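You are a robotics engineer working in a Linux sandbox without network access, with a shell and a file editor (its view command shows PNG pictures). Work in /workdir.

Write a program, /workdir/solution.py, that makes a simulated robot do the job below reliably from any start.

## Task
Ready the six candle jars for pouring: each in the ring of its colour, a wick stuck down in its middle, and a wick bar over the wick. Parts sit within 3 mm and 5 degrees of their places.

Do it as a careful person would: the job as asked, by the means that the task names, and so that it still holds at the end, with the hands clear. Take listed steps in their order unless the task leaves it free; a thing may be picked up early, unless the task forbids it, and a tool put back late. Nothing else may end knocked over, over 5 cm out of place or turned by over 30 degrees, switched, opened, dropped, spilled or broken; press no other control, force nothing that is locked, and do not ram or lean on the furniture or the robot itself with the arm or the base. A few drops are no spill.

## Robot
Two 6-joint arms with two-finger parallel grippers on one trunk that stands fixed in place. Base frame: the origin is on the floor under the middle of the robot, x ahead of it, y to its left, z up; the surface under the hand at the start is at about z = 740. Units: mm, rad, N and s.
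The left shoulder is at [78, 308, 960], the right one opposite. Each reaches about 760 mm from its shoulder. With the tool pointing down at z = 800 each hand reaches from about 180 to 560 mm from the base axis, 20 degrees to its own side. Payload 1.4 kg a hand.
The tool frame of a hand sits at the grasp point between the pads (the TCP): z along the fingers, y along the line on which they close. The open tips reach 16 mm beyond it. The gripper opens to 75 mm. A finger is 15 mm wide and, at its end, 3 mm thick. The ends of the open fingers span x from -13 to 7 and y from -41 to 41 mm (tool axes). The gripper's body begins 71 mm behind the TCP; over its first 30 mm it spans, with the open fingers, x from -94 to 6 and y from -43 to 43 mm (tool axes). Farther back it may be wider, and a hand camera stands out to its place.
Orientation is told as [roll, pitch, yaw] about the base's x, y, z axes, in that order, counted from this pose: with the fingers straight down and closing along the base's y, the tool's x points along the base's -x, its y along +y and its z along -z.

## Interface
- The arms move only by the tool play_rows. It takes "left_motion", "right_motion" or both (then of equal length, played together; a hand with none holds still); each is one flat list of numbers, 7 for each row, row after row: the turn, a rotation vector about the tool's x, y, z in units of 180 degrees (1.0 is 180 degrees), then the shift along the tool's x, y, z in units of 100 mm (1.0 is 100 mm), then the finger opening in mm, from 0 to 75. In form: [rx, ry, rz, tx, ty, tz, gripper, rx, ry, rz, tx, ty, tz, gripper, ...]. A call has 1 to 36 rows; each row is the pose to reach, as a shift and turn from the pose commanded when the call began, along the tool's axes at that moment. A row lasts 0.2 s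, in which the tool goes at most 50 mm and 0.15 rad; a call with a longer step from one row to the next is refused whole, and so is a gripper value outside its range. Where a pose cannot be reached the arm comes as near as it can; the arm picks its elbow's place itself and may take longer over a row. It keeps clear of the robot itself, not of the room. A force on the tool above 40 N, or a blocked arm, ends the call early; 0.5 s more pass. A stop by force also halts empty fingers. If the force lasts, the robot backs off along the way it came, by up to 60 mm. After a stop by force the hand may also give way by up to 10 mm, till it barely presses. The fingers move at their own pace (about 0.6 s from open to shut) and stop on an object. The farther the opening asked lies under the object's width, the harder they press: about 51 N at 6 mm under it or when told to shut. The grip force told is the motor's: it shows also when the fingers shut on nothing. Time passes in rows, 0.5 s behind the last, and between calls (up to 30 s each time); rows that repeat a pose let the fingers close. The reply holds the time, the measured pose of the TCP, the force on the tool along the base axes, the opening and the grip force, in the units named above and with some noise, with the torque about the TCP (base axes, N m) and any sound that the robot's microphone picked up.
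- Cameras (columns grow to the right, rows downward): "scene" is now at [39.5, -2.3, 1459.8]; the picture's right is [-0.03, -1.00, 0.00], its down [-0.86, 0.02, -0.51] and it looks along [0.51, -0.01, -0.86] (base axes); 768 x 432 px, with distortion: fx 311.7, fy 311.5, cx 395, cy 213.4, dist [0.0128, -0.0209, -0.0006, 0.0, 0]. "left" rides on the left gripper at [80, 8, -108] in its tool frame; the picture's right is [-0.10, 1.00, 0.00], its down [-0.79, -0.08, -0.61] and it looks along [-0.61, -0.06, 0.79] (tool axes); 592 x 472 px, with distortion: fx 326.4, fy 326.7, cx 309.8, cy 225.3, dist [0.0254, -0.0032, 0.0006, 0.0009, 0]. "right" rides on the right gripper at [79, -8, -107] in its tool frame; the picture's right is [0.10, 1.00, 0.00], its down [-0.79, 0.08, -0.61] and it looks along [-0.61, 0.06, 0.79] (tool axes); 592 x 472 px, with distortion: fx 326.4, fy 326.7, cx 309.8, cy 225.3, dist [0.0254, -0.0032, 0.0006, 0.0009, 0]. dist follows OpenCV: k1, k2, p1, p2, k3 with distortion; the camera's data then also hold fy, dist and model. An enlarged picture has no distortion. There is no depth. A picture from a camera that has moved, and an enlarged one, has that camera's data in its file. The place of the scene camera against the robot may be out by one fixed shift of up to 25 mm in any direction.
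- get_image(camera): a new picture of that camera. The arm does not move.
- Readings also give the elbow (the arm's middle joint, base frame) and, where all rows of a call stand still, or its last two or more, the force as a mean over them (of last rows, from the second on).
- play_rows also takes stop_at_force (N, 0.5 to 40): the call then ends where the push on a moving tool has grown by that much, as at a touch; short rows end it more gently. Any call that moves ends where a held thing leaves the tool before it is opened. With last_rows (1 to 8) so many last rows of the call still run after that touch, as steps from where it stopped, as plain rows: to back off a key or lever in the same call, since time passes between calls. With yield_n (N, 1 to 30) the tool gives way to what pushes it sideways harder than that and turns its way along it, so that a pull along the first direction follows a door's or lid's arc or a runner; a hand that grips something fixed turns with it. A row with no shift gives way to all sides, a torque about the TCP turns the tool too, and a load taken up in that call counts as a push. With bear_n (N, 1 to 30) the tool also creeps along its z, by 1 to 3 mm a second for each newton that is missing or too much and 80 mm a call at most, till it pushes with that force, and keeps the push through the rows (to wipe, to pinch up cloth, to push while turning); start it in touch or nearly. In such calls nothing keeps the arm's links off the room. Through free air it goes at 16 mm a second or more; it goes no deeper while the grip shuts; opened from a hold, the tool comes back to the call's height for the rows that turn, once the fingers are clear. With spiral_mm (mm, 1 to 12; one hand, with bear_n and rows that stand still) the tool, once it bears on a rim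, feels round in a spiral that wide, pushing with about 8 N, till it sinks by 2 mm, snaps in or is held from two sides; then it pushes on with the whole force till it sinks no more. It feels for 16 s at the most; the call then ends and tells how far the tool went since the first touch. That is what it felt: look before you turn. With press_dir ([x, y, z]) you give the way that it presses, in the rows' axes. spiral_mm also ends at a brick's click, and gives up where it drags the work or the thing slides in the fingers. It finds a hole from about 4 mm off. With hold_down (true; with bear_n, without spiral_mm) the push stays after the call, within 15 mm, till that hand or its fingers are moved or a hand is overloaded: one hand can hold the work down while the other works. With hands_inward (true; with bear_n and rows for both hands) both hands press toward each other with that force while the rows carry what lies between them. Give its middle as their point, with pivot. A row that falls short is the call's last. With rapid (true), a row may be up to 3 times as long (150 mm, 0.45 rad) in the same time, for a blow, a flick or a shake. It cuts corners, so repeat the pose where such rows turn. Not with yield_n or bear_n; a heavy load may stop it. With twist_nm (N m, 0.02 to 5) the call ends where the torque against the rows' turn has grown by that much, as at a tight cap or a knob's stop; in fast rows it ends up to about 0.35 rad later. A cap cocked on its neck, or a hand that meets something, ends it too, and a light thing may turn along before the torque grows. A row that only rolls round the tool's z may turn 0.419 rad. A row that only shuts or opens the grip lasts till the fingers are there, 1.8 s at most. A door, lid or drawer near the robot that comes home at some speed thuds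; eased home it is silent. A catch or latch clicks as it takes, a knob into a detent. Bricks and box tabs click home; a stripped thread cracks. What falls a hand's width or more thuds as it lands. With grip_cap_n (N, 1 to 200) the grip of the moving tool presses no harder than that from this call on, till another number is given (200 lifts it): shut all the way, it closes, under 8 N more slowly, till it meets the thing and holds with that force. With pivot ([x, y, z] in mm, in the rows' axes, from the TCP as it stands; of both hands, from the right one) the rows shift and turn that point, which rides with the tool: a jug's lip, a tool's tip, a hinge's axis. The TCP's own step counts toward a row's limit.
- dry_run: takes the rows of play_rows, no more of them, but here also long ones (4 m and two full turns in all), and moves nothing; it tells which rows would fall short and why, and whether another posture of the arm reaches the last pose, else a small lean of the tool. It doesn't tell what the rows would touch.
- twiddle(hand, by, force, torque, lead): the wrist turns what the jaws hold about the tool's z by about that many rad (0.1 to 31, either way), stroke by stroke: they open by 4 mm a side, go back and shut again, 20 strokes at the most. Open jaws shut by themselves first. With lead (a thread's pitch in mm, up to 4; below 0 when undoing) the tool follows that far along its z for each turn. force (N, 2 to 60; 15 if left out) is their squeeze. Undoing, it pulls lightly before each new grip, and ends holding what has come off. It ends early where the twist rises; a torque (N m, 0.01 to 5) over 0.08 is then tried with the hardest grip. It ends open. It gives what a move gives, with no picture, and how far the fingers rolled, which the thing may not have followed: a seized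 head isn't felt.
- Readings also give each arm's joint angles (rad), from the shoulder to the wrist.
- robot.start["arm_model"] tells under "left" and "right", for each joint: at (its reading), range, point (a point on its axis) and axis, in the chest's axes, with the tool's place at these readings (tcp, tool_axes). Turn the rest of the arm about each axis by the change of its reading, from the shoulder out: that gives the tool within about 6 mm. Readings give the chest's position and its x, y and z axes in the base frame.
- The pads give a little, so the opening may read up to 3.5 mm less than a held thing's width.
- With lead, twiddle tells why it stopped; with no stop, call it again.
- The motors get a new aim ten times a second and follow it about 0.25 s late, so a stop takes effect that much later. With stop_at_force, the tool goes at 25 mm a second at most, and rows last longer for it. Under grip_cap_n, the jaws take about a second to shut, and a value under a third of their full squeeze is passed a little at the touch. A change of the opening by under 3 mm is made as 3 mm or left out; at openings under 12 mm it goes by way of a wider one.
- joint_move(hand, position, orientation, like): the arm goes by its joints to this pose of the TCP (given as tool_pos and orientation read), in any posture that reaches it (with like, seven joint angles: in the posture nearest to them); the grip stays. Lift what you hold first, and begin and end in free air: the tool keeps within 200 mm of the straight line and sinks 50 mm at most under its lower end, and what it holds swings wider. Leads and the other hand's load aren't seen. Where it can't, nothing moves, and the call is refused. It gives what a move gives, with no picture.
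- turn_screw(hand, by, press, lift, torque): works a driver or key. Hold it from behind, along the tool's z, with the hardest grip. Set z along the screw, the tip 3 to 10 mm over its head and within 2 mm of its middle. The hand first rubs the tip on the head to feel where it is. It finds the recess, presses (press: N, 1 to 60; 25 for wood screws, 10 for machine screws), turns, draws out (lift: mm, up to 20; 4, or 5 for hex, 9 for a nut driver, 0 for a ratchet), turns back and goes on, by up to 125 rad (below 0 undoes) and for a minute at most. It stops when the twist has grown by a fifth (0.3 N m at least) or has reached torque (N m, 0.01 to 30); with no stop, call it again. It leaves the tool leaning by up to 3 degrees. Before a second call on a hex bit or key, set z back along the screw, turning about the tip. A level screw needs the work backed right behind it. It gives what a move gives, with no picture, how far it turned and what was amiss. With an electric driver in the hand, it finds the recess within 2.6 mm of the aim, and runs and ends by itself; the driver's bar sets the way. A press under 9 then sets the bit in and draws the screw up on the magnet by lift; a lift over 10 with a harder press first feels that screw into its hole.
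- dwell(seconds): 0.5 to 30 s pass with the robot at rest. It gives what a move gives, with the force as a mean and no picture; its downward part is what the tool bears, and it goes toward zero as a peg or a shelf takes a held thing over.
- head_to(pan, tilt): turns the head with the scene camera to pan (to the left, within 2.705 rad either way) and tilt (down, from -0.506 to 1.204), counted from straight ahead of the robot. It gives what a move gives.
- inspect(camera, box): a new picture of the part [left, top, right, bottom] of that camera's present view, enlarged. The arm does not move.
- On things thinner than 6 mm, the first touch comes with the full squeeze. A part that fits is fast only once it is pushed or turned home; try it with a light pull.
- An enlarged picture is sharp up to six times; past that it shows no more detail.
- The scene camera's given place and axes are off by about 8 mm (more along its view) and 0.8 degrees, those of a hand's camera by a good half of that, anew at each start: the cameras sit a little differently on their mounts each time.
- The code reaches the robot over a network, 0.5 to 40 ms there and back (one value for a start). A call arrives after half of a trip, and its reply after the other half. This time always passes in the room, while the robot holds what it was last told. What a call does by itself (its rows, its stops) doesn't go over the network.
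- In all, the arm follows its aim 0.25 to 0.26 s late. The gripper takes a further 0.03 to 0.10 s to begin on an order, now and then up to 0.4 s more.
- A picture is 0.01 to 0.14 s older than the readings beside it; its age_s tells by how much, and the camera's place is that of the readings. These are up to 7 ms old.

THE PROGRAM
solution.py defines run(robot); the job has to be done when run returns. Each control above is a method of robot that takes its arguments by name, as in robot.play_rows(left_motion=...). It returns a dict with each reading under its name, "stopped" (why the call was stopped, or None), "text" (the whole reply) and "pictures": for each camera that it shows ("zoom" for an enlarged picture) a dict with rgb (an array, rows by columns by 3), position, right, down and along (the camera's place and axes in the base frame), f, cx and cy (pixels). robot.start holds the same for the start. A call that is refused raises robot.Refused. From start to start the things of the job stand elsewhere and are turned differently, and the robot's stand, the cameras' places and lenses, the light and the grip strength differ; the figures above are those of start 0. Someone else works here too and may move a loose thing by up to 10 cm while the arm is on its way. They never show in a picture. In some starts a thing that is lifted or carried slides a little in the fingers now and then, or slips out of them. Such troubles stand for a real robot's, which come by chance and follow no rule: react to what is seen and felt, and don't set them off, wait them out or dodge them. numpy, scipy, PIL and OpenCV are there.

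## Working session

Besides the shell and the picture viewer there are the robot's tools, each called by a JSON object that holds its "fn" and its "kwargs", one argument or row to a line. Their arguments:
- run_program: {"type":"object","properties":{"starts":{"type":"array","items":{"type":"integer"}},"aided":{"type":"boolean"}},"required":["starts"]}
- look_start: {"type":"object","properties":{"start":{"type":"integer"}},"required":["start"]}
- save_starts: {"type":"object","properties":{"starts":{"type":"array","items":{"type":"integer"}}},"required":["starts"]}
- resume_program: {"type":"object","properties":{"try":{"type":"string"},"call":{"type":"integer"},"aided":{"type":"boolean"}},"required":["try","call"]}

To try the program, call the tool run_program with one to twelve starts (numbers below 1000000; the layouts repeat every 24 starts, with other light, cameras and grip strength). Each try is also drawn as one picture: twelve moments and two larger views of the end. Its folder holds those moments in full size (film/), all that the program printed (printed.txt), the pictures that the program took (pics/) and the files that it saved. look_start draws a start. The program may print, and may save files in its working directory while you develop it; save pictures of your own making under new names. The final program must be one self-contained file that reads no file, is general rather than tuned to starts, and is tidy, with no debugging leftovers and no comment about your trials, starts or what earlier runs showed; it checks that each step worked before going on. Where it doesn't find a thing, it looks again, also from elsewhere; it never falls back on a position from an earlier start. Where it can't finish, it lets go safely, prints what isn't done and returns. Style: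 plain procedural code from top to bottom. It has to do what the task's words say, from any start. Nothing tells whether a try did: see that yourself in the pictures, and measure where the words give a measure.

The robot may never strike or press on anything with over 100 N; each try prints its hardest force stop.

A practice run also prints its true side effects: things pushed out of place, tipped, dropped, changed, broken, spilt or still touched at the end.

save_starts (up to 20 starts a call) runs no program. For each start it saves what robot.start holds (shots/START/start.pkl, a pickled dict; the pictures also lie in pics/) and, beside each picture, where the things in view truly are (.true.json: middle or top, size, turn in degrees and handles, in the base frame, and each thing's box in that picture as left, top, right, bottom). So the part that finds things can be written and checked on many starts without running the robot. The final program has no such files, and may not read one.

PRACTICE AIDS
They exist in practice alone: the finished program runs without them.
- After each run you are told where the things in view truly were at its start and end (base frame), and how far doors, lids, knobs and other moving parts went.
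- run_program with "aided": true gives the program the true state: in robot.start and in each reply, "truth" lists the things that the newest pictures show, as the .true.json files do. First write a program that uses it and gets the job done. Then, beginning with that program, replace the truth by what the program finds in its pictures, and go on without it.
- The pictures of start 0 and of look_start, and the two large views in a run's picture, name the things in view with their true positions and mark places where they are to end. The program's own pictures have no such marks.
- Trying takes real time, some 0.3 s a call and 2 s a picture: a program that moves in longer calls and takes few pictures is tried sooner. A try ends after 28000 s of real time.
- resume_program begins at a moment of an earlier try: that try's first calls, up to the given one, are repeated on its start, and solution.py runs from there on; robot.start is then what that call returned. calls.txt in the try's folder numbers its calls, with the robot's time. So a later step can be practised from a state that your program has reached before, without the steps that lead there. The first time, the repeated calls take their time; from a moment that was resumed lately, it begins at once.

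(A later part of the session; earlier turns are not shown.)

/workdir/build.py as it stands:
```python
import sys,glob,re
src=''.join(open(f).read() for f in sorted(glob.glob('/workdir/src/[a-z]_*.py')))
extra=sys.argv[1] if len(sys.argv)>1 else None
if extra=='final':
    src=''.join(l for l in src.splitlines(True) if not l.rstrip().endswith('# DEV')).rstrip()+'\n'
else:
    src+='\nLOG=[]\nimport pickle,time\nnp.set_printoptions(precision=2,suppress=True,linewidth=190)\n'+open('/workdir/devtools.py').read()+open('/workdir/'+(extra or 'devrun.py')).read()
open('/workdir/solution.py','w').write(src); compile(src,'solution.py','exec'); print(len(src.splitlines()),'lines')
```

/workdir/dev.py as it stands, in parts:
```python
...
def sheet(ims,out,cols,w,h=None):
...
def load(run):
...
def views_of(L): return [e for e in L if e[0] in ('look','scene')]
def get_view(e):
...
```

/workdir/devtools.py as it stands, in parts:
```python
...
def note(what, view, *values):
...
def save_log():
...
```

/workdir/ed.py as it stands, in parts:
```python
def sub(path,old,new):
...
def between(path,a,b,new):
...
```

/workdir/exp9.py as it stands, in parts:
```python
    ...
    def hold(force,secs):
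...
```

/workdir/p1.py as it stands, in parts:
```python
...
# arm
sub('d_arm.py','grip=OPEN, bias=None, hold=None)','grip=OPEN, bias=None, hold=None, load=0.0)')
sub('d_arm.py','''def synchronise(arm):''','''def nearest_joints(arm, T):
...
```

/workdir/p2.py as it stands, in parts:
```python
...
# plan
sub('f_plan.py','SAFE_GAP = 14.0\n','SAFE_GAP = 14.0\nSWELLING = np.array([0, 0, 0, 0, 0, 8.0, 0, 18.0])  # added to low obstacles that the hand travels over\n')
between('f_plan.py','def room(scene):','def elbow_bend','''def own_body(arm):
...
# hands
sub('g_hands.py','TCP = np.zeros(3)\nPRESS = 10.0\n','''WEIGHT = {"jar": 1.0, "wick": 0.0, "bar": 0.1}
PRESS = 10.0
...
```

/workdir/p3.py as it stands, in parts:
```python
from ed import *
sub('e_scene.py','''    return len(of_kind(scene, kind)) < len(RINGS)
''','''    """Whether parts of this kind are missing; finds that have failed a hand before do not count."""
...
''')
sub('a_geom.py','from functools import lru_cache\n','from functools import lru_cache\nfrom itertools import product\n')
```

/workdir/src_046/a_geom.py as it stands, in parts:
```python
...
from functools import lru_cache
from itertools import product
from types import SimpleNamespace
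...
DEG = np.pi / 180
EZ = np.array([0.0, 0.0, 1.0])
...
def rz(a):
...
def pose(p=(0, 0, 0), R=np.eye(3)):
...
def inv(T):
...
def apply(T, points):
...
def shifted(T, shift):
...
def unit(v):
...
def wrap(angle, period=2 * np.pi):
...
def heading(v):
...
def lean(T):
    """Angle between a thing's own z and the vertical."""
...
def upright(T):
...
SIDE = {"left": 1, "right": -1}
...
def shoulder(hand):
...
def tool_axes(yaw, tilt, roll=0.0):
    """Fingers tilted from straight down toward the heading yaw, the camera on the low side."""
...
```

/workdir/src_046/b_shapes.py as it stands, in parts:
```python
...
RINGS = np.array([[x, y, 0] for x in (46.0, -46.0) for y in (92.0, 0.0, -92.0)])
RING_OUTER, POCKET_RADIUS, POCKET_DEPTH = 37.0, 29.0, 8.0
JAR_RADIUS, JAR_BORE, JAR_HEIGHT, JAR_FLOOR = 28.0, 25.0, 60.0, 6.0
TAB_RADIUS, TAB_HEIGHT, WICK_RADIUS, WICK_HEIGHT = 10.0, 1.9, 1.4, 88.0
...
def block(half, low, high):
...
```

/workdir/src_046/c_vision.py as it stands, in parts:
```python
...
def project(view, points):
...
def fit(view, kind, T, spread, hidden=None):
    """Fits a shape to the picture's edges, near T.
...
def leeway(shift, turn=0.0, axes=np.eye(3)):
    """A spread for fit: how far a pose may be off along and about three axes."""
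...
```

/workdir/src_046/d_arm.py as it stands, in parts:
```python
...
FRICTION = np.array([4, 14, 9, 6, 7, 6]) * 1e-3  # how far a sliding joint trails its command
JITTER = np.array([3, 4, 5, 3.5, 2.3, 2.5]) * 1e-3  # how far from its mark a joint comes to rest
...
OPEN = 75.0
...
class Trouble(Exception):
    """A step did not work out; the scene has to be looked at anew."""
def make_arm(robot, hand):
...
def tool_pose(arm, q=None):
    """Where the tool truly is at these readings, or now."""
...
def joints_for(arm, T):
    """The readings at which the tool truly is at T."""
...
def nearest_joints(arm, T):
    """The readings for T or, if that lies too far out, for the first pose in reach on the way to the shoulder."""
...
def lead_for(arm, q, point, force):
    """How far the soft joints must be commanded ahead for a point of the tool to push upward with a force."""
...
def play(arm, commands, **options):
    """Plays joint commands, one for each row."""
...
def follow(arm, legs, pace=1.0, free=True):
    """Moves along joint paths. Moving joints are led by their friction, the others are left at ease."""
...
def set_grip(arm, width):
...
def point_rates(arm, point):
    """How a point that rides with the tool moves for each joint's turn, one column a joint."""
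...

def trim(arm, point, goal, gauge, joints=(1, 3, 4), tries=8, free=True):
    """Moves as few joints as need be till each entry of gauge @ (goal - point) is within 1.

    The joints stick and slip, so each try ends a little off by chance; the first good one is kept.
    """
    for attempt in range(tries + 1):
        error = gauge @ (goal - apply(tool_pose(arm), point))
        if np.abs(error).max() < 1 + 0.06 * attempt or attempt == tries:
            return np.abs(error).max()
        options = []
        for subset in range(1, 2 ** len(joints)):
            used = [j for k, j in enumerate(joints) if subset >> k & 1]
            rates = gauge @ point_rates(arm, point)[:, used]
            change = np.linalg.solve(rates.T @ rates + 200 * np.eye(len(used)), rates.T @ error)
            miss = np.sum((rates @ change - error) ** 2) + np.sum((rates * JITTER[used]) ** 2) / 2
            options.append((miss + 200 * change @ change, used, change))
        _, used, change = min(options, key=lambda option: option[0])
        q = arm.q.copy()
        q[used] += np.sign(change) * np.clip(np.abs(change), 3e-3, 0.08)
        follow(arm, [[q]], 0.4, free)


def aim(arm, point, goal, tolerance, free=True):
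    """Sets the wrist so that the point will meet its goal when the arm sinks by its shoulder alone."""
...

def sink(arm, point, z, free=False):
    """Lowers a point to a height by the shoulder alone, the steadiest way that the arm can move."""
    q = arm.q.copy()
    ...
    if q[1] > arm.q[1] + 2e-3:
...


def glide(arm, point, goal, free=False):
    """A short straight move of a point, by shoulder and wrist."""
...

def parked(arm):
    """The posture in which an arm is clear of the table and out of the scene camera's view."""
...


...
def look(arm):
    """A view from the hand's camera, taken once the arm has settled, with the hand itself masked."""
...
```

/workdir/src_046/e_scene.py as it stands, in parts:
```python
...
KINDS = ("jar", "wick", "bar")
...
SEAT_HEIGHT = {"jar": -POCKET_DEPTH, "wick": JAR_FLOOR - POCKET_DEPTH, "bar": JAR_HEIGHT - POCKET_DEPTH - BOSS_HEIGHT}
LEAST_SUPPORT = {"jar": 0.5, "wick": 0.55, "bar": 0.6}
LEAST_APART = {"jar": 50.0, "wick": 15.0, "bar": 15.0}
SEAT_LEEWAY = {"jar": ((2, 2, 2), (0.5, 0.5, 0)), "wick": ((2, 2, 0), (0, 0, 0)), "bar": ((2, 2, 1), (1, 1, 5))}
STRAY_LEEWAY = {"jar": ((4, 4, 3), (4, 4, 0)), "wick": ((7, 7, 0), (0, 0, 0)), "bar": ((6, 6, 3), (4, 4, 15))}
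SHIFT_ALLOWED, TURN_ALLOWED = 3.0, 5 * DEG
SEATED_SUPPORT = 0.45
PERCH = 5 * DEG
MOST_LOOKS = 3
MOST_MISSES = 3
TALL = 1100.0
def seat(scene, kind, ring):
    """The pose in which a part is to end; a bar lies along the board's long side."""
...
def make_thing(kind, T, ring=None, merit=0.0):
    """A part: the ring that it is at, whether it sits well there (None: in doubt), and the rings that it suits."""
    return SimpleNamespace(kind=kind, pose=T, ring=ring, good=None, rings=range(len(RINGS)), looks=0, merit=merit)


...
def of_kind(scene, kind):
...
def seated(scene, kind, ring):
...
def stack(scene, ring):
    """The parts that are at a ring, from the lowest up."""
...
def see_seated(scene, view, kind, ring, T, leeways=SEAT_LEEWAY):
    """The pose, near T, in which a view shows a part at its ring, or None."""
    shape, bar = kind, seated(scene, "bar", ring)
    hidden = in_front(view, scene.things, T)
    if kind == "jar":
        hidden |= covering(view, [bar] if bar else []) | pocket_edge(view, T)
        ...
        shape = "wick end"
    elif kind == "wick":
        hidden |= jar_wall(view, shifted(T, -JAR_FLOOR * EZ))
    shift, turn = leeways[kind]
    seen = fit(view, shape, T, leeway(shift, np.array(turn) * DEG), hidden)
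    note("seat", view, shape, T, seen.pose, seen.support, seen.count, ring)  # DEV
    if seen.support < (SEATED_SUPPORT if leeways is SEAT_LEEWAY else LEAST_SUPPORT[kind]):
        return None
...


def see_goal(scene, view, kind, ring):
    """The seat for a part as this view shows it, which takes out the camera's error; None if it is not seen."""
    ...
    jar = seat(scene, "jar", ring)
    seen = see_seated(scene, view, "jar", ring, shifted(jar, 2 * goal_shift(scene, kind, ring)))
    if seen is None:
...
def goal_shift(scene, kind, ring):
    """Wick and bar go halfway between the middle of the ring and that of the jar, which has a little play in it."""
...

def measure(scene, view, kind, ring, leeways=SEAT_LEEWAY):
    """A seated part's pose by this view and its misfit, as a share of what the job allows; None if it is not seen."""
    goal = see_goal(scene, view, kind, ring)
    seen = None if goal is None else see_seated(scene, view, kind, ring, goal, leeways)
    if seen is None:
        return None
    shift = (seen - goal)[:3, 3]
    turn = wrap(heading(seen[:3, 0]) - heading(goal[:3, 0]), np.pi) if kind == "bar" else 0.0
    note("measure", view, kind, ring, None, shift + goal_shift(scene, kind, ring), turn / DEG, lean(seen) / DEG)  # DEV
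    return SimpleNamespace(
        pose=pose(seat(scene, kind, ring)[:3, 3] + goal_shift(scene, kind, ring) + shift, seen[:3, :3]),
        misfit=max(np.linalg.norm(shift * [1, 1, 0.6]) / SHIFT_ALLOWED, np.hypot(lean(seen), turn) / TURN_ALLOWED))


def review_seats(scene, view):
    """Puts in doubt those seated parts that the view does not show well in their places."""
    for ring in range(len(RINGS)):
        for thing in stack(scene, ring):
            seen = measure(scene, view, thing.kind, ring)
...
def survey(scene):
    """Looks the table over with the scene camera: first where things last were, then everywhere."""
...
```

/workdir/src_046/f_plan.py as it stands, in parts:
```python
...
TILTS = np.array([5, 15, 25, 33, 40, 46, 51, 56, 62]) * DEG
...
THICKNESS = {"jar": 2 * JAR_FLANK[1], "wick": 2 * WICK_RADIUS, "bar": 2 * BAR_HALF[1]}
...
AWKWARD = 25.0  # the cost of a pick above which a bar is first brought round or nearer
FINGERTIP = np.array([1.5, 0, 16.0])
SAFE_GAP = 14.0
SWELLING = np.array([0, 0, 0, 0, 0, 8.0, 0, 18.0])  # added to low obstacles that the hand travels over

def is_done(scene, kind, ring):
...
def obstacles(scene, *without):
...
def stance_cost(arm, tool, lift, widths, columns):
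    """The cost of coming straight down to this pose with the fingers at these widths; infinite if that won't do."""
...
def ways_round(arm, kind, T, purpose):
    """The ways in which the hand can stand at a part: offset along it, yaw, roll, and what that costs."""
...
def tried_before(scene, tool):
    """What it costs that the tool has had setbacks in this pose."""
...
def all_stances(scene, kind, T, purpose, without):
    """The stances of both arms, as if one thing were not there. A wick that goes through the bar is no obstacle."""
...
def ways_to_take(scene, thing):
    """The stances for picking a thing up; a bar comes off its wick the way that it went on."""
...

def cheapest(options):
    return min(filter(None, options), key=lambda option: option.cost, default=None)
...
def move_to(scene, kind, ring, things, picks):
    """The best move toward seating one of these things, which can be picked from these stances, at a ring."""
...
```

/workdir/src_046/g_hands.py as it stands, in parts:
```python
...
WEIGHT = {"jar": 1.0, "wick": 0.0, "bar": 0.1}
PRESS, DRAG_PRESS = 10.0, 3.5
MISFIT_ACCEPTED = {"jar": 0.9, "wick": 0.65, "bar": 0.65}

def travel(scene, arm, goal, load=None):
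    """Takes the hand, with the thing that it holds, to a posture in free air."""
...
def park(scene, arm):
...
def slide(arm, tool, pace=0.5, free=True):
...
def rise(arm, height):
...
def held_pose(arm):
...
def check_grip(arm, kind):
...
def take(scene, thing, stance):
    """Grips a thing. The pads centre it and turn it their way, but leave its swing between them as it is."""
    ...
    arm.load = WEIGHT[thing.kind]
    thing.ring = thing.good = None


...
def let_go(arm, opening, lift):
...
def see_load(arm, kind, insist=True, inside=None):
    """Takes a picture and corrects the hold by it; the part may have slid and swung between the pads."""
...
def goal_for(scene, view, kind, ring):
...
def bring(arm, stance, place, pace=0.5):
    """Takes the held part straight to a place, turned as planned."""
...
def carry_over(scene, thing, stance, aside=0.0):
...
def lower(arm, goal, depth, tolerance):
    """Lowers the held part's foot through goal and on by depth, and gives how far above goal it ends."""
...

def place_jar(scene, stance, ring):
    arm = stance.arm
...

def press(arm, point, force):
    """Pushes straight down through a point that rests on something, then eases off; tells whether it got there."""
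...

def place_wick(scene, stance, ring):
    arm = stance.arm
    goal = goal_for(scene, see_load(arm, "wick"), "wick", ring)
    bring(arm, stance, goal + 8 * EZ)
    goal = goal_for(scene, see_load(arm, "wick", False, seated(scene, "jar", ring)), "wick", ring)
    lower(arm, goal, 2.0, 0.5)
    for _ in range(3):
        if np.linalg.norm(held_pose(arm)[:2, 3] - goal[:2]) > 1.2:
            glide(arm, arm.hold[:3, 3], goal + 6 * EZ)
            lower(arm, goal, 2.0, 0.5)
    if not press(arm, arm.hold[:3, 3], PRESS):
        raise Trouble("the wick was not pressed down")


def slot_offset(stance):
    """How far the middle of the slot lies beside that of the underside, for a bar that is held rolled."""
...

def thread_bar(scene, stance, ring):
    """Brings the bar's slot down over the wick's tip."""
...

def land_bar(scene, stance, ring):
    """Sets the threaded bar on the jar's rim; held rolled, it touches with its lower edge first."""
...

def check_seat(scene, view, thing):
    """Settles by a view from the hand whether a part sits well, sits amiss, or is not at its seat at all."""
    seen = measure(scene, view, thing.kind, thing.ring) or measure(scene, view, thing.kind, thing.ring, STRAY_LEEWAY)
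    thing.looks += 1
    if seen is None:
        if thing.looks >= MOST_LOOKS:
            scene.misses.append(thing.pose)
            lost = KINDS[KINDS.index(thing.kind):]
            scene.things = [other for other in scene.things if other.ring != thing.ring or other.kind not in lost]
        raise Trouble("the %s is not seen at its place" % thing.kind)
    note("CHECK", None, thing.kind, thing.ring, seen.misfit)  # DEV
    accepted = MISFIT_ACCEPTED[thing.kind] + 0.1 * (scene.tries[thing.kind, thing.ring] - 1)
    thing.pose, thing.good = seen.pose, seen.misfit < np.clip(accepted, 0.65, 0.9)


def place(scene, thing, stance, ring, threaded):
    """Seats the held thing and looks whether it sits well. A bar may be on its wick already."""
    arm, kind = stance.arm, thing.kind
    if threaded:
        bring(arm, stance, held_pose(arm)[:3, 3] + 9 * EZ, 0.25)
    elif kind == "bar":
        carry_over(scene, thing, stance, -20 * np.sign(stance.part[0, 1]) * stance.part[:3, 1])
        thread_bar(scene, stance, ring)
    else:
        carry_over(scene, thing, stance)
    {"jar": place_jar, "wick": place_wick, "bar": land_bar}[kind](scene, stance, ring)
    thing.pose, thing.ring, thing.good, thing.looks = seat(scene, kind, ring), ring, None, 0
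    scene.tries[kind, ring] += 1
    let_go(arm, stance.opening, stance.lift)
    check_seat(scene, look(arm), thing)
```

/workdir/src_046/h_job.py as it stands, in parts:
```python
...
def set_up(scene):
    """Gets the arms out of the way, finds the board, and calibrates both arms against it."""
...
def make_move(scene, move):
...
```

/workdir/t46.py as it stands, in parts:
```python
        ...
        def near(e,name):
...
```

```bash
cd /workdir && python3 - <<'EOF'
from ed import *
between('d_arm.py','def trim(','def sink(','''def aim(arm, point, goal, tolerance, level=np.inf, tries=8):
    """Sets the wrist so that a point will meet its goal when the arm sinks by its shoulder alone.

    The line on which the fingers close is made level to within the given angle. The joints stick and
    slip, so as few as need be are moved, and each try ends a little off by chance; the first good one is kept.
    """
    joints, arc = (3, 4) if level == np.inf else (3, 4, 5), point_rates(arm, point)[:, 1]
    gauge = np.c_[np.eye(2), -arc[:2] / arc[2]] / tolerance
    for attempt in range(tries + 1):
        tool, moves = tool_pose(arm), point_rates(arm, point)
        error = np.r_[gauge @ (goal - apply(tool, point)), -tool[2, 1] / level]
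        if np.abs(error).max() < 1 + 0.06 * attempt or attempt == tries:
            return np.abs(error).max()
        rates = np.vstack([gauge @ moves, (point_rates(arm, point + [0, 1, 0]) - moves)[2] / level])
        options = []
        for used in (list(some) for count in (1, 2, 3) for some in combinations(joints, count)):
            change = np.linalg.solve(rates[:, used].T @ rates[:, used] + 200 * np.eye(len(used)), rates[:, used].T @ error)
            miss = np.sum((rates[:, used] @ change - error) ** 2) + np.sum((rates[:, used] * JITTER[used]) ** 2) / 2
            options.append((miss + 200 * change @ change, used, change))
        _, used, change = min(options, key=lambda option: option[0])
        q = arm.q.copy()
        q[used] += np.sign(change) * np.clip(np.abs(change), 3e-3, 0.08)
        follow(arm, [[q]], 0.4)


''')
sub('a_geom.py','from itertools import product','from itertools import combinations, product')
sub('d_arm.py','def parked(arm):','''def bear_down(arm, point, before, force):
    """Takes the push through a point that rests on something from one force to another, straight down."""
    way = np.tanh(lead_for(arm, arm.q, point, before - force) / FRICTION) * [0, 1, 1, 1, 0, 0]
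    first, last = (arm.q + arm.bias + way * FRICTION + lead_for(arm, arm.q, point, -push) for push in (before, force))
    play(arm, list(np.linspace(first, last, 7)) + [last] * 3)


def parked(arm):''')

# seats: wicks are only corrected sideways, jars are looked at for their lean
sub('e_scene.py','''SEAT_LEEWAY = {"jar": ((2, 2, 2), (0.5, 0.5, 0)), "wick": ((2, 2, 0), (0, 0, 0)), "bar": ((2, 2, 1), (1, 1, 5))}''',
'''SEAT_LEEWAY = {"jar": ((2, 2, 2), (1.5, 1.5, 0)), "wick": ((0, 2, 0), (0, 0, 0)), "bar": ((2, 2, 1), (1, 1, 5))}''')
sub('e_scene.py','''    seen = fit(view, shape, T, leeway(shift, np.array(turn) * DEG), hidden)
''','''    sight = rz(heading((T - view.camera)[:3, 3]))
    seen = fit(view, shape, T, leeway(shift, np.array(turn) * DEG, sight), hidden)
''')
sub('e_scene.py','''    if kind == "wick":
        return by_tip''','''    if kind == "wick" and leeways is STRAY_LEEWAY:
        return by_tip''')
sub('e_scene.py','''    """The pose, near T, in which a view shows a part at its ring, or None."""''','''    """The pose, near T, in which a view shows a part at its ring, or None.

    The leeway is told along the line of sight, across it and upward: a view hardly shows how far away a wick is.
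    """''')
between('e_scene.py','def measure(','def review_seats','''def measure(scene, view, kind, ring, leeways=SEAT_LEEWAY):
    """A seated part's pose in this view and in the world, and its misfit as a share of what the job allows."""
    goal = see_goal(scene, view, kind, ring)
    if goal is None:
        return None
    error = (goal - seat(scene, kind, ring))[:3, 3] - goal_shift(scene, kind, ring)
    known = kind == "wick" and leeways is SEAT_LEEWAY
    seen = see_seated(scene, view, kind, ring, shifted(seated(scene, kind, ring).pose, error) if known else goal, leeways)
    if seen is None:
        return None
    shift = (seen - goal)[:3, 3]
    turn = wrap(heading(seen[:3, 0]) - heading(goal[:3, 0]), np.pi) if kind == "bar" else 0.0
    note("measure", view, kind, ring, None, shift + goal_shift(scene, kind, ring), turn / DEG, lean(seen) / DEG)  # DEV
    misfit = max(np.linalg.norm(shift * [1, 1, 0.6]) / SHIFT_ALLOWED, np.hypot(lean(seen), turn) / TURN_ALLOWED)
    return SimpleNamespace(shown=seen, pose=shifted(seen, -error), goal=goal, misfit=misfit)


''')
sub('e_scene.py','''    """A part: the ring that it is at, whether it sits well there (None: in doubt), and the rings that it suits."""
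    return SimpleNamespace(kind=kind, pose=T, ring=ring, good=None, rings=range(len(RINGS)), looks=0, merit=merit)''',
'''    """A part: the ring that it is at, whether it sits well there (None: in doubt), and the rings that it suits."""
    return SimpleNamespace(kind=kind, pose=T, ring=ring, good=None, stuck=False, rings=range(len(RINGS)), looks=0,
                           merit=merit)''')

# stances for pressing
sub('f_plan.py','''FINGERTIP = np.array([1.5, 0, 16.0])''','''FINGERTIP = np.array([1.5, 0, 16.0])
PINCH, PINCH_HEIGHT = np.array([1.5, 0, 12.0]), 80.0  # where the fingertips hold a wick's end to press it down
PRESS_OPENING, PRESS_LIFT = 18.0, 30.0''')
sub('f_plan.py','''def cheapest(options):''','''def press_stance(scene, wick):
    """The best stance for pinching a seated wick's end. At some tilts the wrist can't be levelled without shifting it."""
    columns, found = obstacles(scene, wick), []
    for arm, tilt in product(scene.arms, TILTS[np.abs(TILTS - 15 * DEG) > 5 * DEG]):
        for _, yaw, _, _ in ways_round(arm, "wick", wick.pose, "press"):
            tool = pose(apply(wick.pose, PINCH_HEIGHT * EZ), tool_axes(yaw, tilt)) @ pose(-PINCH)
            cost = stance_cost(arm, tool, PRESS_LIFT, (PRESS_OPENING, THICKNESS["wick"]), columns)
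            cost += (tilt / 0.5) ** 2 + (joints_for(arm, tool)[4] / 0.15) ** 2 + tried_before(scene, tool)
            if cost < np.inf:
                found.append(SimpleNamespace(arm=arm, tool=tool, lift=PRESS_LIFT, opening=PRESS_OPENING, cost=cost))
    return cheapest(found)


def cheapest(options):''')

between('g_hands.py','def press(arm','def slot_offset','''def place_wick(scene, stance, ring):
    arm = stance.arm
    goal = goal_for(scene, see_load(arm, "wick"), "wick", ring)
    bring(arm, stance, goal + 8 * EZ)
    goal = goal_for(scene, see_load(arm, "wick", False, seated(scene, "jar", ring)), "wick", ring)
    lower(arm, goal, 1.0, 0.5)
    for _ in range(3):
        if np.linalg.norm(held_pose(arm)[:2, 3] - goal[:2]) > 1.0:
            glide(arm, arm.hold[:3, 3], goal + 6 * EZ)
            lower(arm, goal, 1.0, 0.5)
    return (held_pose(arm)[:3, 3] - goal) * [1, 1, 0]


''')
between('g_hands.py','def place_jar','def place_wick','''def place_jar(scene, stance, ring, aside):
    arm = stance.arm
    goal = goal_for(scene, see_load(arm, "jar"), "jar", ring)
    for _ in range(3):
        bring(arm, stance, goal + (POCKET_DEPTH + 8) * EZ)
        goal = goal_for(scene, see_load(arm, "jar"), "jar", ring) + aside
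        lower(arm, goal + (POCKET_DEPTH - 2) * EZ, 2.0, 0.6)
        glide(arm, arm.hold[:3, 3], goal - 1.5 * EZ)
        note("down", None, held_pose(arm)[:3, 3] - goal, lean(held_pose(arm)) / DEG)  # DEV
        if held_pose(arm)[2, 3] < goal[2] + POCKET_DEPTH / 2:
            return
    raise Trouble("the jar does not go into its ring")


''')
between('g_hands.py','def thread_bar','def land_bar','''def see_wick(scene, view, ring):
    """Corrects a seated wick's place by a view from the hand, and gives what was measured."""
    seen, wick = measure(scene, view, "wick", ring), seated(scene, "wick", ring)
    if seen is None:
        wick.good = None
        raise Trouble("the wick is not seen in its jar")
    wick.pose = seen.pose
    return seen


def thread_bar(scene, stance, ring):
    """Brings the bar's slot down over the wick's tip."""
    arm, slot = stance.arm, slot_offset(stance)
    wick = see_wick(scene, see_load(arm, "bar"), ring)
    tip = apply(wick.shown, WICK_HEIGHT * EZ)
    goal = apply(wick.goal, (SEAT_HEIGHT["bar"] - SEAT_HEIGHT["wick"]) * EZ)
    bring(arm, stance, tip - slot + 7 * EZ)
    lower(arm, tip - slot / 2, 5.0, 0.7)
    bring(arm, stance, goal - slot + 10 * EZ, 0.25)
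    if held_pose(arm)[2, 3] > goal[2] + 20:
        raise Trouble("the bar does not go over the wick")


''')
between('g_hands.py','def check_seat',None,'''def check_seat(scene, view, thing):
    """Settles by a view from the hand whether a part sits well, sits amiss, or is not at its seat at all."""
    seen = measure(scene, view, thing.kind, thing.ring) or measure(scene, view, thing.kind, thing.ring, STRAY_LEEWAY)
    thing.looks += 1
    if seen is None:
        if thing.looks >= MOST_LOOKS:
            scene.misses.append(thing.pose)
            lost = KINDS[KINDS.index(thing.kind):]
            scene.things = [other for other in scene.things if other.ring != thing.ring or other.kind not in lost]
        raise Trouble("the %s is not seen at its place" % thing.kind)
    note("CHECK", None, thing.kind, thing.ring, seen.misfit, lean(seen.pose) / DEG)  # DEV
    tries = scene.tries[thing.kind, thing.ring]
    caught = thing.kind == "jar" and lean(seen.pose) > CAUGHT and tries < 4 and len(stack(scene, thing.ring)) == 1
    accepted = np.clip(MISFIT_ACCEPTED[thing.kind] + 0.1 * (tries - 1), 0.65, 0.9)
    thing.pose, thing.good = seen.pose, seen.misfit < accepted and not caught


def place(scene, thing, stance, ring, threaded):
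    """Seats the held thing and looks whether it sits well. A bar may be on its wick already."""
    arm, kind, off = stance.arm, thing.kind, 0.0
    if threaded:
        bring(arm, stance, held_pose(arm)[:3, 3] + 9 * EZ, 0.25)
    elif kind == "bar":
        carry_over(scene, thing, stance, -20 * np.sign(stance.part[0, 1]) * stance.part[:3, 1])
        thread_bar(scene, stance, ring)
    else:
        carry_over(scene, thing, stance)
    if kind == "jar":
        place_jar(scene, stance, ring, np.clip(20 * thing.pose[:3, 2], -0.8, 0.8) * [1, 1, 0])
    elif kind == "wick":
        off = place_wick(scene, stance, ring)
    else:
        land_bar(scene, stance, ring)
    thing.pose = shifted(seat(scene, kind, ring), goal_shift(scene, kind, ring) + off)
    thing.ring, thing.good, thing.looks = ring, None, 0
    scene.tries[kind, ring] += 1
    let_go(arm, stance.opening, stance.lift)
    check_seat(scene, look(arm), thing)


def pinch_place(scene, arm, ring):
    """Where the fingertips are against a jar, by the hand's camera."""
    view = look(arm)
    jar = see_seated(scene, view, "jar", ring, upright(seated(scene, "jar", ring).pose), STEADY_LEEWAY)
    if jar is None:
        raise Trouble("the jar is not seen in its ring")
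    return apply(inv(jar), apply(view.tool, PINCH))


def press_once(scene, wick, stance):
    """Pinches a standing wick's end and presses it down; tells whether it was pressed hard and straight enough.

    The glue lets go if the wick is tilted by half a degree, so the fingers open while they still bear on it.
    """
    arm = stance.arm
    slide(arm, shifted(stance.tool, 6 * EZ))
    goal = apply(see_wick(scene, look(arm), wick.ring).shown, PINCH_HEIGHT * EZ)
    miss = aim(arm, PINCH, goal, 0.45, 0.2 * DEG)
    sink(arm, PINCH, goal[2])
    play(arm, [arm.q + arm.bias])
    set_grip(arm, 0)
    check_grip(arm, "wick")
    start, drifts, felt = pinch_place(scene, arm, wick.ring), [], []
    roll, off = tool_pose(arm)[2, 1] / DEG, apply(tool_pose(arm), PINCH) - goal  # DEV
    foot = PINCH - PINCH_HEIGHT * tool_pose(arm)[2, :3]
    for before, force in zip((0, *PRESS), PRESS):
        bear_down(arm, foot, before, force)
        drifts.append(pinch_place(scene, arm, wick.ring) - start)
        felt.append(arm.force[2])
    held = apply(tool_pose(arm), PINCH)  # DEV
    set_grip(arm, stance.opening)
    note("PRESSED", None, wick.ring, PRESS, np.array(felt), np.array(drifts) @ upright(seated(scene, "jar", wick.ring).pose)[:3, :3].T @ rz(heading(-stance.tool[:3, 0])), roll, miss, off, apply(tool_pose(arm), PINCH) - held, np.arccos(-stance.tool[2, 2]) / DEG)  # DEV
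    return felt[0] > 0.6 * PRESS[0] and np.linalg.norm(np.array(drifts)[:, :2], axis=1).max() < DRIFT_ALLOWED


def press_wick(scene, wick):
    """Sticks a seated wick down, and looks whether it and its bar still sit well."""
    stance = press_stance(scene, wick)
    scene.tries["press", wick.ring] += 1
    if stance is None:
        raise Trouble("no hand can press the wick of ring %d" % (wick.ring + 1))
    for other in scene.arms:
        if other is not stance.arm:
            park(scene, other)
    stance.arm.grip = stance.opening
    travel(scene, stance.arm, nearest_joints(stance.arm, shifted(stance.tool, stance.lift * EZ)))
    try:
        wick.stuck = any(press_once(scene, wick, stance) for _ in range(PRESS_TRIES))
    finally:
        stance.arm.grip = stance.opening
        slide(stance.arm, shifted(stance.tool, stance.lift * EZ))
    if not wick.stuck:
        scene.setbacks.append(stance.tool)
    check_seat(scene, look(stance.arm), wick)
''')
sub('g_hands.py','''PRESS, DRAG_PRESS = 10.0, 3.5
''','''DRAG_PRESS = 3.5
PRESS, PRESS_TRIES, DRIFT_ALLOWED = (8.0, 3.5), 4, 0.5
CAUGHT = 1.4 * DEG  # a jar that leans by more hangs on the edge of its pocket
''')
sub('e_scene.py','''STRAY_LEEWAY = {''','''STEADY_LEEWAY = {"jar": ((2, 2, 2), (0.1, 0.1, 0))}
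STRAY_LEEWAY = {''')
sub('e_scene.py','''(SEATED_SUPPORT if leeways is SEAT_LEEWAY else LEAST_SUPPORT[kind])''','''(LEAST_SUPPORT[kind] if leeways is STRAY_LEEWAY else SEATED_SUPPORT)''')
sub('e_scene.py','''    seen = see_seated(scene, view, "jar", ring, shifted(jar, 2 * goal_shift(scene, kind, ring)))''','''    seen = see_seated(scene, view, "jar", ring, seated(scene, "jar", ring).pose, STEADY_LEEWAY)''')
sub('g_hands.py','''    thing.ring = thing.good = None
''','''    for other in stack(scene, thing.ring) if thing.ring is not None else ():
        other.stuck = False
    thing.ring = thing.good = None
''')
sub('g_hands.py','''    tip = apply(wick.shown, WICK_HEIGHT * EZ)
''','''    seated(scene, "wick", ring).stuck = False
    tip = apply(wick.shown, WICK_HEIGHT * EZ)
''')
EOF
grep -n "def see_goal" -A22 src/e_scene.py
```

```text
279:def see_goal(scene, view, kind, ring):
280-    """The seat for a part as this view shows it, which takes out the camera's error; None if it is not seen."""
281-    T = seat(scene, kind, ring)
282-    if kind == "jar":
283-        hidden = covering(view, [thing for thing in scene.things if thing.ring is not None])
284-        seen = fit(view, "board", scene.board, swivel(view, scene.board, 0.8, 0.2 * DEG), hidden)
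285-        note("board", view, "board", scene.board, seen.pose, seen.support, seen.count)  # DEV
286-        return pose((seen.pose @ inv(scene.board) @ T)[:3, 3], T[:3, :3]) if seen.support > 0.6 else T
287-    jar = seat(scene, "jar", ring)
288-    seen = see_seated(scene, view, "jar", ring, seated(scene, "jar", ring).pose, STEADY_LEEWAY)
289-    if seen is None:
290-        return None
291-    return shifted(T, apply(seen, JAR_HEIGHT * EZ) - apply(jar, JAR_HEIGHT * EZ) - goal_shift(scene, kind, ring))
292-
293-
294-def goal_shift(scene, kind, ring):
295-    """Wick and bar go halfway between the middle of the ring and that of the jar, which has a little play in it."""
296-    if kind == "jar":
297-        return np.zeros(3)
298-    return (seated(scene, "jar", ring).pose - seat(scene, "jar", ring))[:3, 3] * [0.5, 0.5, 0]
299-
300-
301-def measure(scene, view, kind, ring, leeways=SEAT_LEEWAY):
```

```bash
cd /workdir && python3 - <<'EOF'
from ed import *
sub('e_scene.py','''    if kind == "wick" and leeways is STRAY_LEEWAY:''','''    if kind == "jar" and leeways is SEAT_LEEWAY and lean(seen.pose) < CAUGHT:
        return see_seated(scene, view, kind, ring, upright(seen.pose), STEADY_LEEWAY)
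    if kind == "wick" and leeways is STRAY_LEEWAY:''')
sub('e_scene.py','''PERCH = 5 * DEG
''','''PERCH = 5 * DEG
CAUGHT = 1.4 * DEG  # a jar that leans by more hangs on the edge of its pocket
''')
sub('g_hands.py','''CAUGHT = 1.4 * DEG  # a jar that leans by more hangs on the edge of its pocket
''','')
sub('g_hands.py','''upright(seated(scene, "jar", ring).pose), STEADY''','''seated(scene, "jar", ring).pose, STEADY''')
EOF
cat > exp22.py <<'EOF'
def peek(scene, near):
    pixels = project(scene.overview, block((45, 45), -20, 100) + near)
    box = [int(v) for v in (*pixels.min(0), *pixels.max(0))]
    tr = scene.robot.inspect(camera="scene", box=box).get("truth") or []
    d = {t['name'][-4:].strip(): t for t in tr if np.linalg.norm(np.array(t['centre'][:2]) - near[:2]) < 45 and t['centre'][2] > 775}
    return np.subtract(d['wick']['centre'], d['jar']['centre'])*[1,1,0] if 'jar' in d and 'wick' in d else None
VARIANTS=[((8,3.5),80,1)]*3+[((8,3.5),80,0),((5,),80,1),((5,),80,1),((8,0.5),80,1),((3,),80,1),((2,),80,1),((8,3.5),68,1)]
def parkall(scene):
    for arm in scene.arms: park(scene, arm)
def seat_one(scene,kind,ring):
    for _ in range(4):
        if is_done(scene,kind,ring): return
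        parkall(scene)
        if not seated(scene,kind,ring): survey(scene)
        things = [t for t in of_kind(scene, kind) if not t.good]
        if seated(scene,kind,ring): things=[seated(scene,kind,ring)]
        make_move(scene, move_to(scene, kind, ring, things, [ways_to_take(scene, t) for t in things]))
def tilt_test(scene,ring):
    parkall(scene); jar, wick = seated(scene, 'jar', ring), seated(scene, 'wick', ring); at = jar.pose[:3, 3].copy(); before=peek(scene,at); old=jar.pose.copy()
    scene.things = [t for t in scene.things if t is not wick]
    for k in range(4):
        scene.tries['jar',ring]=0
        stance = cheapest(all_stances(scene, 'jar', jar.pose, 'place', jar).values()); stance.opening = OPEN; arm = stance.arm
        take(scene, jar, stance); rise(arm, 60)
        if k==0:
            slide(arm, shifted(tool_pose(arm), 60 * EZ + 60 * unit((shoulder(arm.hand) - at) * [1, 1, 0])))
            q = arm.q.copy(); q2 = q.copy(); q2[4] = 1.2 * (1 if q[4] <= 0 else -1)
            follow(arm, [[q2]], 0.6); follow(arm, [[q]], 0.6)
        place(scene, jar, stance, ring, False)
        if jar.good: break
    parkall(scene); after=peek(scene,at); scene.things.append(wick)
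    wick.pose=pose(jar.pose[:3,3]+JAR_FLOOR*EZ+after); wick.looks=0
    stuck=np.linalg.norm(after)<5.5; wick.good=bool(np.linalg.norm(after)<2.3)
    note('RESULT',None,stuck,before,after); return stuck
def run(robot):
    global PRESS,PRESS_TRIES,PINCH_HEIGHT
    cv2.setNumThreads(1); PRESS_TRIES=1
    scene = SimpleNamespace(robot=robot, arms=[make_arm(robot, hand) for hand in SIDE], things=[], cards=[], setbacks=[], misses=[], tries=Counter())
    set_up(scene); rng=np.random.default_rng(int(abs(robot.start["left_tool_pos"][0]) * 10)); ring=[0,1,2,3,5,0,2,4][rng.integers(8)]; out=''
    try:
        seat_one(scene,'jar',ring)
        for k in rng.permutation(len(VARIANTS)):
            PRESS,PINCH_HEIGHT,loose=VARIANTS[k]; scene.setbacks=[]; wick=seated(scene,'wick',ring)
            if wick and loose: wick.good=False
            loose=not (wick and wick.good and wick.stuck)
            scene.tries['wick',ring]=0
            seat_one(scene,'wick',ring); wick=seated(scene,'wick',ring); note('TRIAL',None,ring,PRESS,PINCH_HEIGHT,loose)
            try: press_wick(scene,wick)
            except Trouble as t: note('SETBACK',None,str(t))
            wick.stuck=tilt_test(scene,ring); out+='S' if wick.stuck else 'f'
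    except Exception as e:
        import traceback; print(traceback.format_exc()[-300:])
    print(ring,out); save_log()
EOF
python3 build.py exp22.py && python3 lint.py | grep -v "unused local"
```

```text
2039 lines
unused: ['run']
long lines: [608, 733, 1168, 1792, 1852, 1933, 1934, 1969, 1974, 1991, 2005, 2009, 2024, 2025]
```

```bash
cd /workdir && sed 's/for k in rng.permutation(len(VARIANTS)):/for k in (0,3):/' exp22.py > exp22a.py && python3 build.py exp22a.py
```

```text
2039 lines
```

{"fn": "run_program", "kwargs": {
  "starts": [3],
  "aided": true
}}

```text
start 3: the program ran to its end; ended at 370 s after 285 calls; force stops 0; side effects: none; picture: runs/047_start3/film.png
truly, at the start (base frame, mm): candle jar middle [319.0, 328.0, 770.0], turned -21.0 degrees; tabbed wick middle [345.0, -209.0, 789.0], turned -109.0 degrees; wick bar middle [600.0, -210.0, 747.0], turned -5.0 degrees; candle jar middle [355.0, 40.0, 770.0], turned -156.0 degrees; tabbed wick middle [326.0, -266.0, 789.0], turned -109.0 degrees; wick bar middle [568.0, -252.0, 747.0], turned -1.0 degrees; candle jar middle [493.0, 372.0, 770.0], turned -174.0 degrees; tabbed wick middle [306.0, -323.0, 789.0], turned -109.0 degrees; wick bar middle [521.0, -307.0, 747.0], turned 15.0 degrees; candle jar middle [505.0, 233.0, 770.0], turned -49.0 degrees; tabbed wick middle [402.0, -229.0, 789.0], turned -109.0 degrees; wick bar middle [504.0, -383.0, 747.0], turned -24.0 degrees; candle jar middle [728.0, 324.0, 770.0], turned -63.0 degrees; tabbed wick middle [383.0, -286.0, 789.0], turned -109.0 degrees; wick bar middle [674.0, -332.0, 747.0], turned -17.0 degrees; candle jar middle [635.0, 302.0, 770.0], turned 92.0 degrees
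truly, at the end (base frame, mm): candle jar middle [319.0, 328.0, 770.0], turned -21.0 degrees; tabbed wick middle [558.0, 71.0, 802.0], turned -58.0 degrees; wick bar middle [600.0, -210.0, 747.0], turned -5.0 degrees; candle jar middle [355.0, 40.0, 770.0], turned -156.0 degrees; tabbed wick middle [326.0, -266.0, 789.0], turned -109.0 degrees; wick bar middle [568.0, -252.0, 747.0], turned -1.0 degrees; candle jar middle [567.0, 82.0, 782.0], turned 156.0 degrees; tabbed wick middle [306.0, -323.0, 789.0], turned -109.0 degrees; wick bar middle [521.0, -307.0, 747.0], turned 15.0 degrees; candle jar middle [505.0, 233.0, 770.0], turned -49.0 degrees; tabbed wick middle [402.0, -229.0, 789.0], turned -109.0 degrees; wick bar middle [504.0, -383.0, 747.0], turned -24.0 degrees; candle jar middle [728.0, 324.0, 770.0], turned -63.0 degrees; tabbed wick middle [382.0, -286.0, 789.0], turned -109.0 degrees; wick bar middle [674.0, -332.0, 747.0], turned -17.0 degrees; candle jar middle [635.0, 302.0, 770.0], turned 92.0 degrees
Setback: the wick is not seen at its ring.
0 ff
```

```bash
cd /workdir; grep -E "TRIAL|PRESSED|RESULT|SETBACK|CHECK|^ \[" -A0 runs/047*/notes.txt | cut -c1-220
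```

```text
 128.7 CHECK  jar 0 0.20 0.04
--
 164.8 CHECK  wick 0 0.27 0.00
 164.8 TRIAL  0 (8, 3.5) 80 True
--
 190.0 PRESSED  0 (8, 3.5) [9.8 1.8] [[ 0.39 -0.07 -0.06]
 [ 0.37 -0.06  0.01]] -0.02 0.84 [ 0.98 -0.64  2.76] [-2.7   1.14 -3.64] 25.00
--
 191.7 CHECK  wick 0 0.39 0.00
--
 235.7 CHECK  jar 0 0.21 0.01
 242.1 RESULT  False [ 0. -1.  0.] [ -8. -11.   0.]
--
 247.4 SETBACK  the wick is not seen at its ring
--
 289.6 CHECK  wick 0 0.36 0.00
 289.6 TRIAL  0 (8, 3.5) 80 True
--
 317.8 PRESSED  0 (8, 3.5) [ 9.1 -0.1] [[-1.61 -0.35 -1.59]
 [-1.7   0.06 -1.34]] 0.02 0.82 [ 2.13 -0.14  2.36] [-2.09  0.89 -0.95] 25.00
--
 319.3 CHECK  wick 0 0.44 0.00
--
 363.6 CHECK  jar 0 0.22 0.03
 369.5 RESULT  False [-1.  2.  0.] [ -9. -11.   0.]
```

```bash
cd /workdir && awk '$1>=164 && $1<=192 || $1>=289 && $1<=320' runs/047*/notes.txt | cut -c1-150 | grep -v "^ \[" | head -40; python3 - <<'EOF'
from dev import *
L=load('047_start3'); V=views_of(L)
ids=[]
for k,e in enumerate(L):
    if e[0]=='note' and e[1]=='PRESSED':
        n=max(g[2] for g in L[:k] if g[0]=='note' and g[2] is not None); ids+=[n-3,n-2,n-1,n]
        for g in L[k-32:k+1]:
            if g[0]=='play': print(g[2],((g[3]-g[4])*1e3).round(),g[5],g[6])
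ims=[]
for i in ids:
    v=get_view(V[i]); p=project(v,apply(v.tool,PINCH)).astype(int); im=v.raw[max(0,p[1]-90):p[1]+60,p[0]-75:p[0]+75,::-1][::-1,::-1]
    ims.append((cv2.resize((255*(im/255.)**0.7).astype(np.uint8),None,fx=2.5,fy=2.5,interpolation=cv2.INTER_CUBIC),str(i)))
sheet(ims,'v/a.png',4,370,370)
EOF
```

```text
 164.8 seat #53 jar [583.3  94.9 751.7]/90.5/0.0 [583.7  94.4 753.2]/90.5/0.0 0.83 124 0
 164.8 seat #53 wick [582.8  94.3 759.2]/90.5/0.0 [582.8  94.4 759.2]/90.5/0.0 0.75 36 0
 164.8 measure #53 wick 0 None [-0.63  0.57  0.  ] 0.00 0.00
 164.8 CHECK  wick 0 0.27 0.00
 164.8 TRIAL  0 (8, 3.5) 80 True
 171.1 seat #54 jar [583.3  94.9 751.7]/90.5/0.0 [583.5  94.7 751.9]/90.5/0.0 0.77 141 0
 171.1 seat #54 wick [582.6  94.7 757.9]/90.5/0.0 [582.6  94.7 757.9]/90.5/0.0 0.50 36 0
 171.1 measure #54 wick 0 None [-0.64  0.56  0.  ] 0.00 0.00
 180.7 seat #55 jar [583.3  94.9 751.7]/90.5/0.0 [583.5  94.5 752.7]/90.5/0.0 0.80 142 0
 184.3 seat #56 jar [583.3  94.9 751.7]/90.5/0.0 [582.4  95.3 749.8]/90.5/0.1 0.82 134 0
 187.9 seat #57 jar [583.3  94.9 751.7]/90.5/0.0 [583.4  94.9 752. ]/90.5/0.0 0.80 138 0
 190.0 PRESSED  0 (8, 3.5) [9.8 1.8] [[ 0.39 -0.07 -0.06]
 191.7 seat #58 jar [583.3  94.9 751.7]/90.5/0.0 [583.8  94.1 753.1]/90.5/0.1 0.79 142 0
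 191.7 seat #58 wick [583.   94.1 759.1]/90.5/0.0 [582.7  93.4 759.1]/90.5/0.0 0.78 40 0
 191.7 measure #58 wick 0 None [-0.97 -0.14  0.  ] 0.00 0.00
 191.7 CHECK  wick 0 0.39 0.00
 289.6 seat #67 jar [582.9  94.9 751.6]/90.5/0.0 [582.5  94.7 753.1]/90.5/0.0 0.82 120 0
 289.6 seat #67 wick [583.1  95.  759.1]/90.5/0.0 [582.4  95.5 759.1]/90.5/0.0 0.93 29 0
 289.6 measure #67 wick 0 None [-0.29  1.33  0.  ] 0.00 0.00
 289.6 CHECK  wick 0 0.36 0.00
 289.6 TRIAL  0 (8, 3.5) 80 True
 302.4 seat #68 jar [582.9  94.9 751.6]/90.5/0.0 [582.5  93.5 752.3]/90.5/0.0 0.79 143 0
 302.4 seat #68 wick [582.4  94.2 758.3]/90.5/0.0 [582.9  95.2 758.3]/90.5/0.0 0.79 34 0
 302.4 measure #68 wick 0 None [0.23 2.37 0.  ] 0.00 0.00
 308.1 seat #69 jar [582.9  94.9 751.6]/90.5/0.0 [582.5  94.  752.5]/90.5/0.0 0.77 141 0
 311.8 seat #70 jar [582.9  94.9 751.6]/90.5/0.0 [581.9  95.  750.5]/90.5/0.0 0.82 130 0
 315.5 seat #71 jar [582.9  94.9 751.6]/90.5/0.0 [582.6  94.3 752.2]/90.5/0.0 0.81 134 0
 317.8 PRESSED  0 (8, 3.5) [ 9.1 -0.1] [[-1.61 -0.35 -1.59]
 319.3 seat #72 jar [582.9  94.9 751.6]/90.5/0.0 [583.4  93.8 752.9]/90.5/0.0 0.80 137 0
 319.3 seat #72 wick [583.8  95.6 758.9]/90.5/0.0 [583.4  94.8 758.9]/90.5/0.0 0.93 40 0
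 319.3 measure #72 wick 0 None [-0.14  1.6   0.  ] 0.00 0.00
 319.3 CHECK  wick 0 0.44 0.00
164.8 [  3. -18.  -6.   1.  -1.  -2.] [-1.5  0.9 -2.4] 15.6
169.6 [  4.  20.   0. -13.  -5.  -1.] [0.3 0.2 1.7] 18.6
171.1 [ 1. 17.  8. -7.  8.  2.] [ 0.  -0.1  1.8] 18.6
173.4 [  2.   2.   2. -12.   0.  -2.] [-2.9  0.7 -0.9] 18.6
174.1 [  1.   2.   4. -14.  -0.  -2.] [-2.4  0.8 -0.1] 18.6
174.8 [  1.   2.   4. -16.  -0.  -2.] [-2.9  1.  -0.1] 18.6
175.6 [  1.   2.   4. -17.  -0.  -2.] [-4.5  1.8  0.5] 18.6
176.3 [  1.   2.   4. -18.  -0.  -2.] [-3.9  1.2 -1.1] 18.6
177.0 [  2.  -0.  15. -19.  -0.  -2.] [-1.   0.4 -0.5] 18.6
177.7 [-1.  2. -5.  2.  2. -2.] [-8.6  3.5 -0.8] 18.6
178.8 [ 3. 23. -3.  1. -2. -4.] [ 1.5 -0.7  2.4] 18.6
179.6 [ 2.  3.  4. -9.  0. -2.] [ 3.3 -0.6  0.6] 18.6
180.7 [ 2.  3.  4. -9.  0. -2.] [ 0.9 -0.3  0. ] 1.5
184.3 [ 0. 62. 47. 47.  7. -3.] [-3.   1.8  8. ] 1.5
187.9 [ 1. 14. 12.  7.  3. -3.] [1. 0. 2.] 1.5
190.0 [ 1. 14. -0.  8.  3. -3.] [-1.9  0.6  0.6] 18.4
286.7 [-2. 17.  3. -3.  4.  1.] [-0.9  0.3  3.7] 1.5
287.8 [-2.  9.  5. -7.  4.  1.] [-6.6 -2.8  1.8] 16.5
289.6 [ -2. -21. -14.   9.   4.   4.] [-0.6 -0.7 -2.7] 16.5
295.7 [  2. -10.  14.   5. -12.  -6.] [2.  0.2 2.4] 16.5
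300.8 [ -1.  15. -13.  -7. -10.   1.] [-8.2  3.9 -1.2] 18.1
302.4 [ -2.  10.  13. -15.  -4.  -4.] [ 1.  -0.7  1.6] 18.1
304.6 [-0. -0. -5. -4. -7. -6.] [-5.3  2.7 -0.4] 18.1
305.4 [-2.  0. -2. -1. -0.  2.] [ 3.6 -2.2  1.8] 18.1
306.5 [ 1. 12.  2. -2. -2.  0.] [-4.8  0.5  0.4] 18.1
307.2 [ 0. -0. -2.  1.  2. -2.] [-7.   2.7 -0.7] 18.1
308.1 [ 1.  0.  4. -4.  0. -2.] [-2.   0.9  0.5] 1.2
311.8 [ 2. 65. 30. 56.  7. -5.] [ 4.4 -1.7 10.3] 1.2
315.5 [ 1.  6. 16.  5.  4. -3.] [-3.6  0.7  0.6] 1.2
317.8 [ 1.  3. 20. -8.  4. -3.] [-4.5  1.4  1.4] 18.1
```

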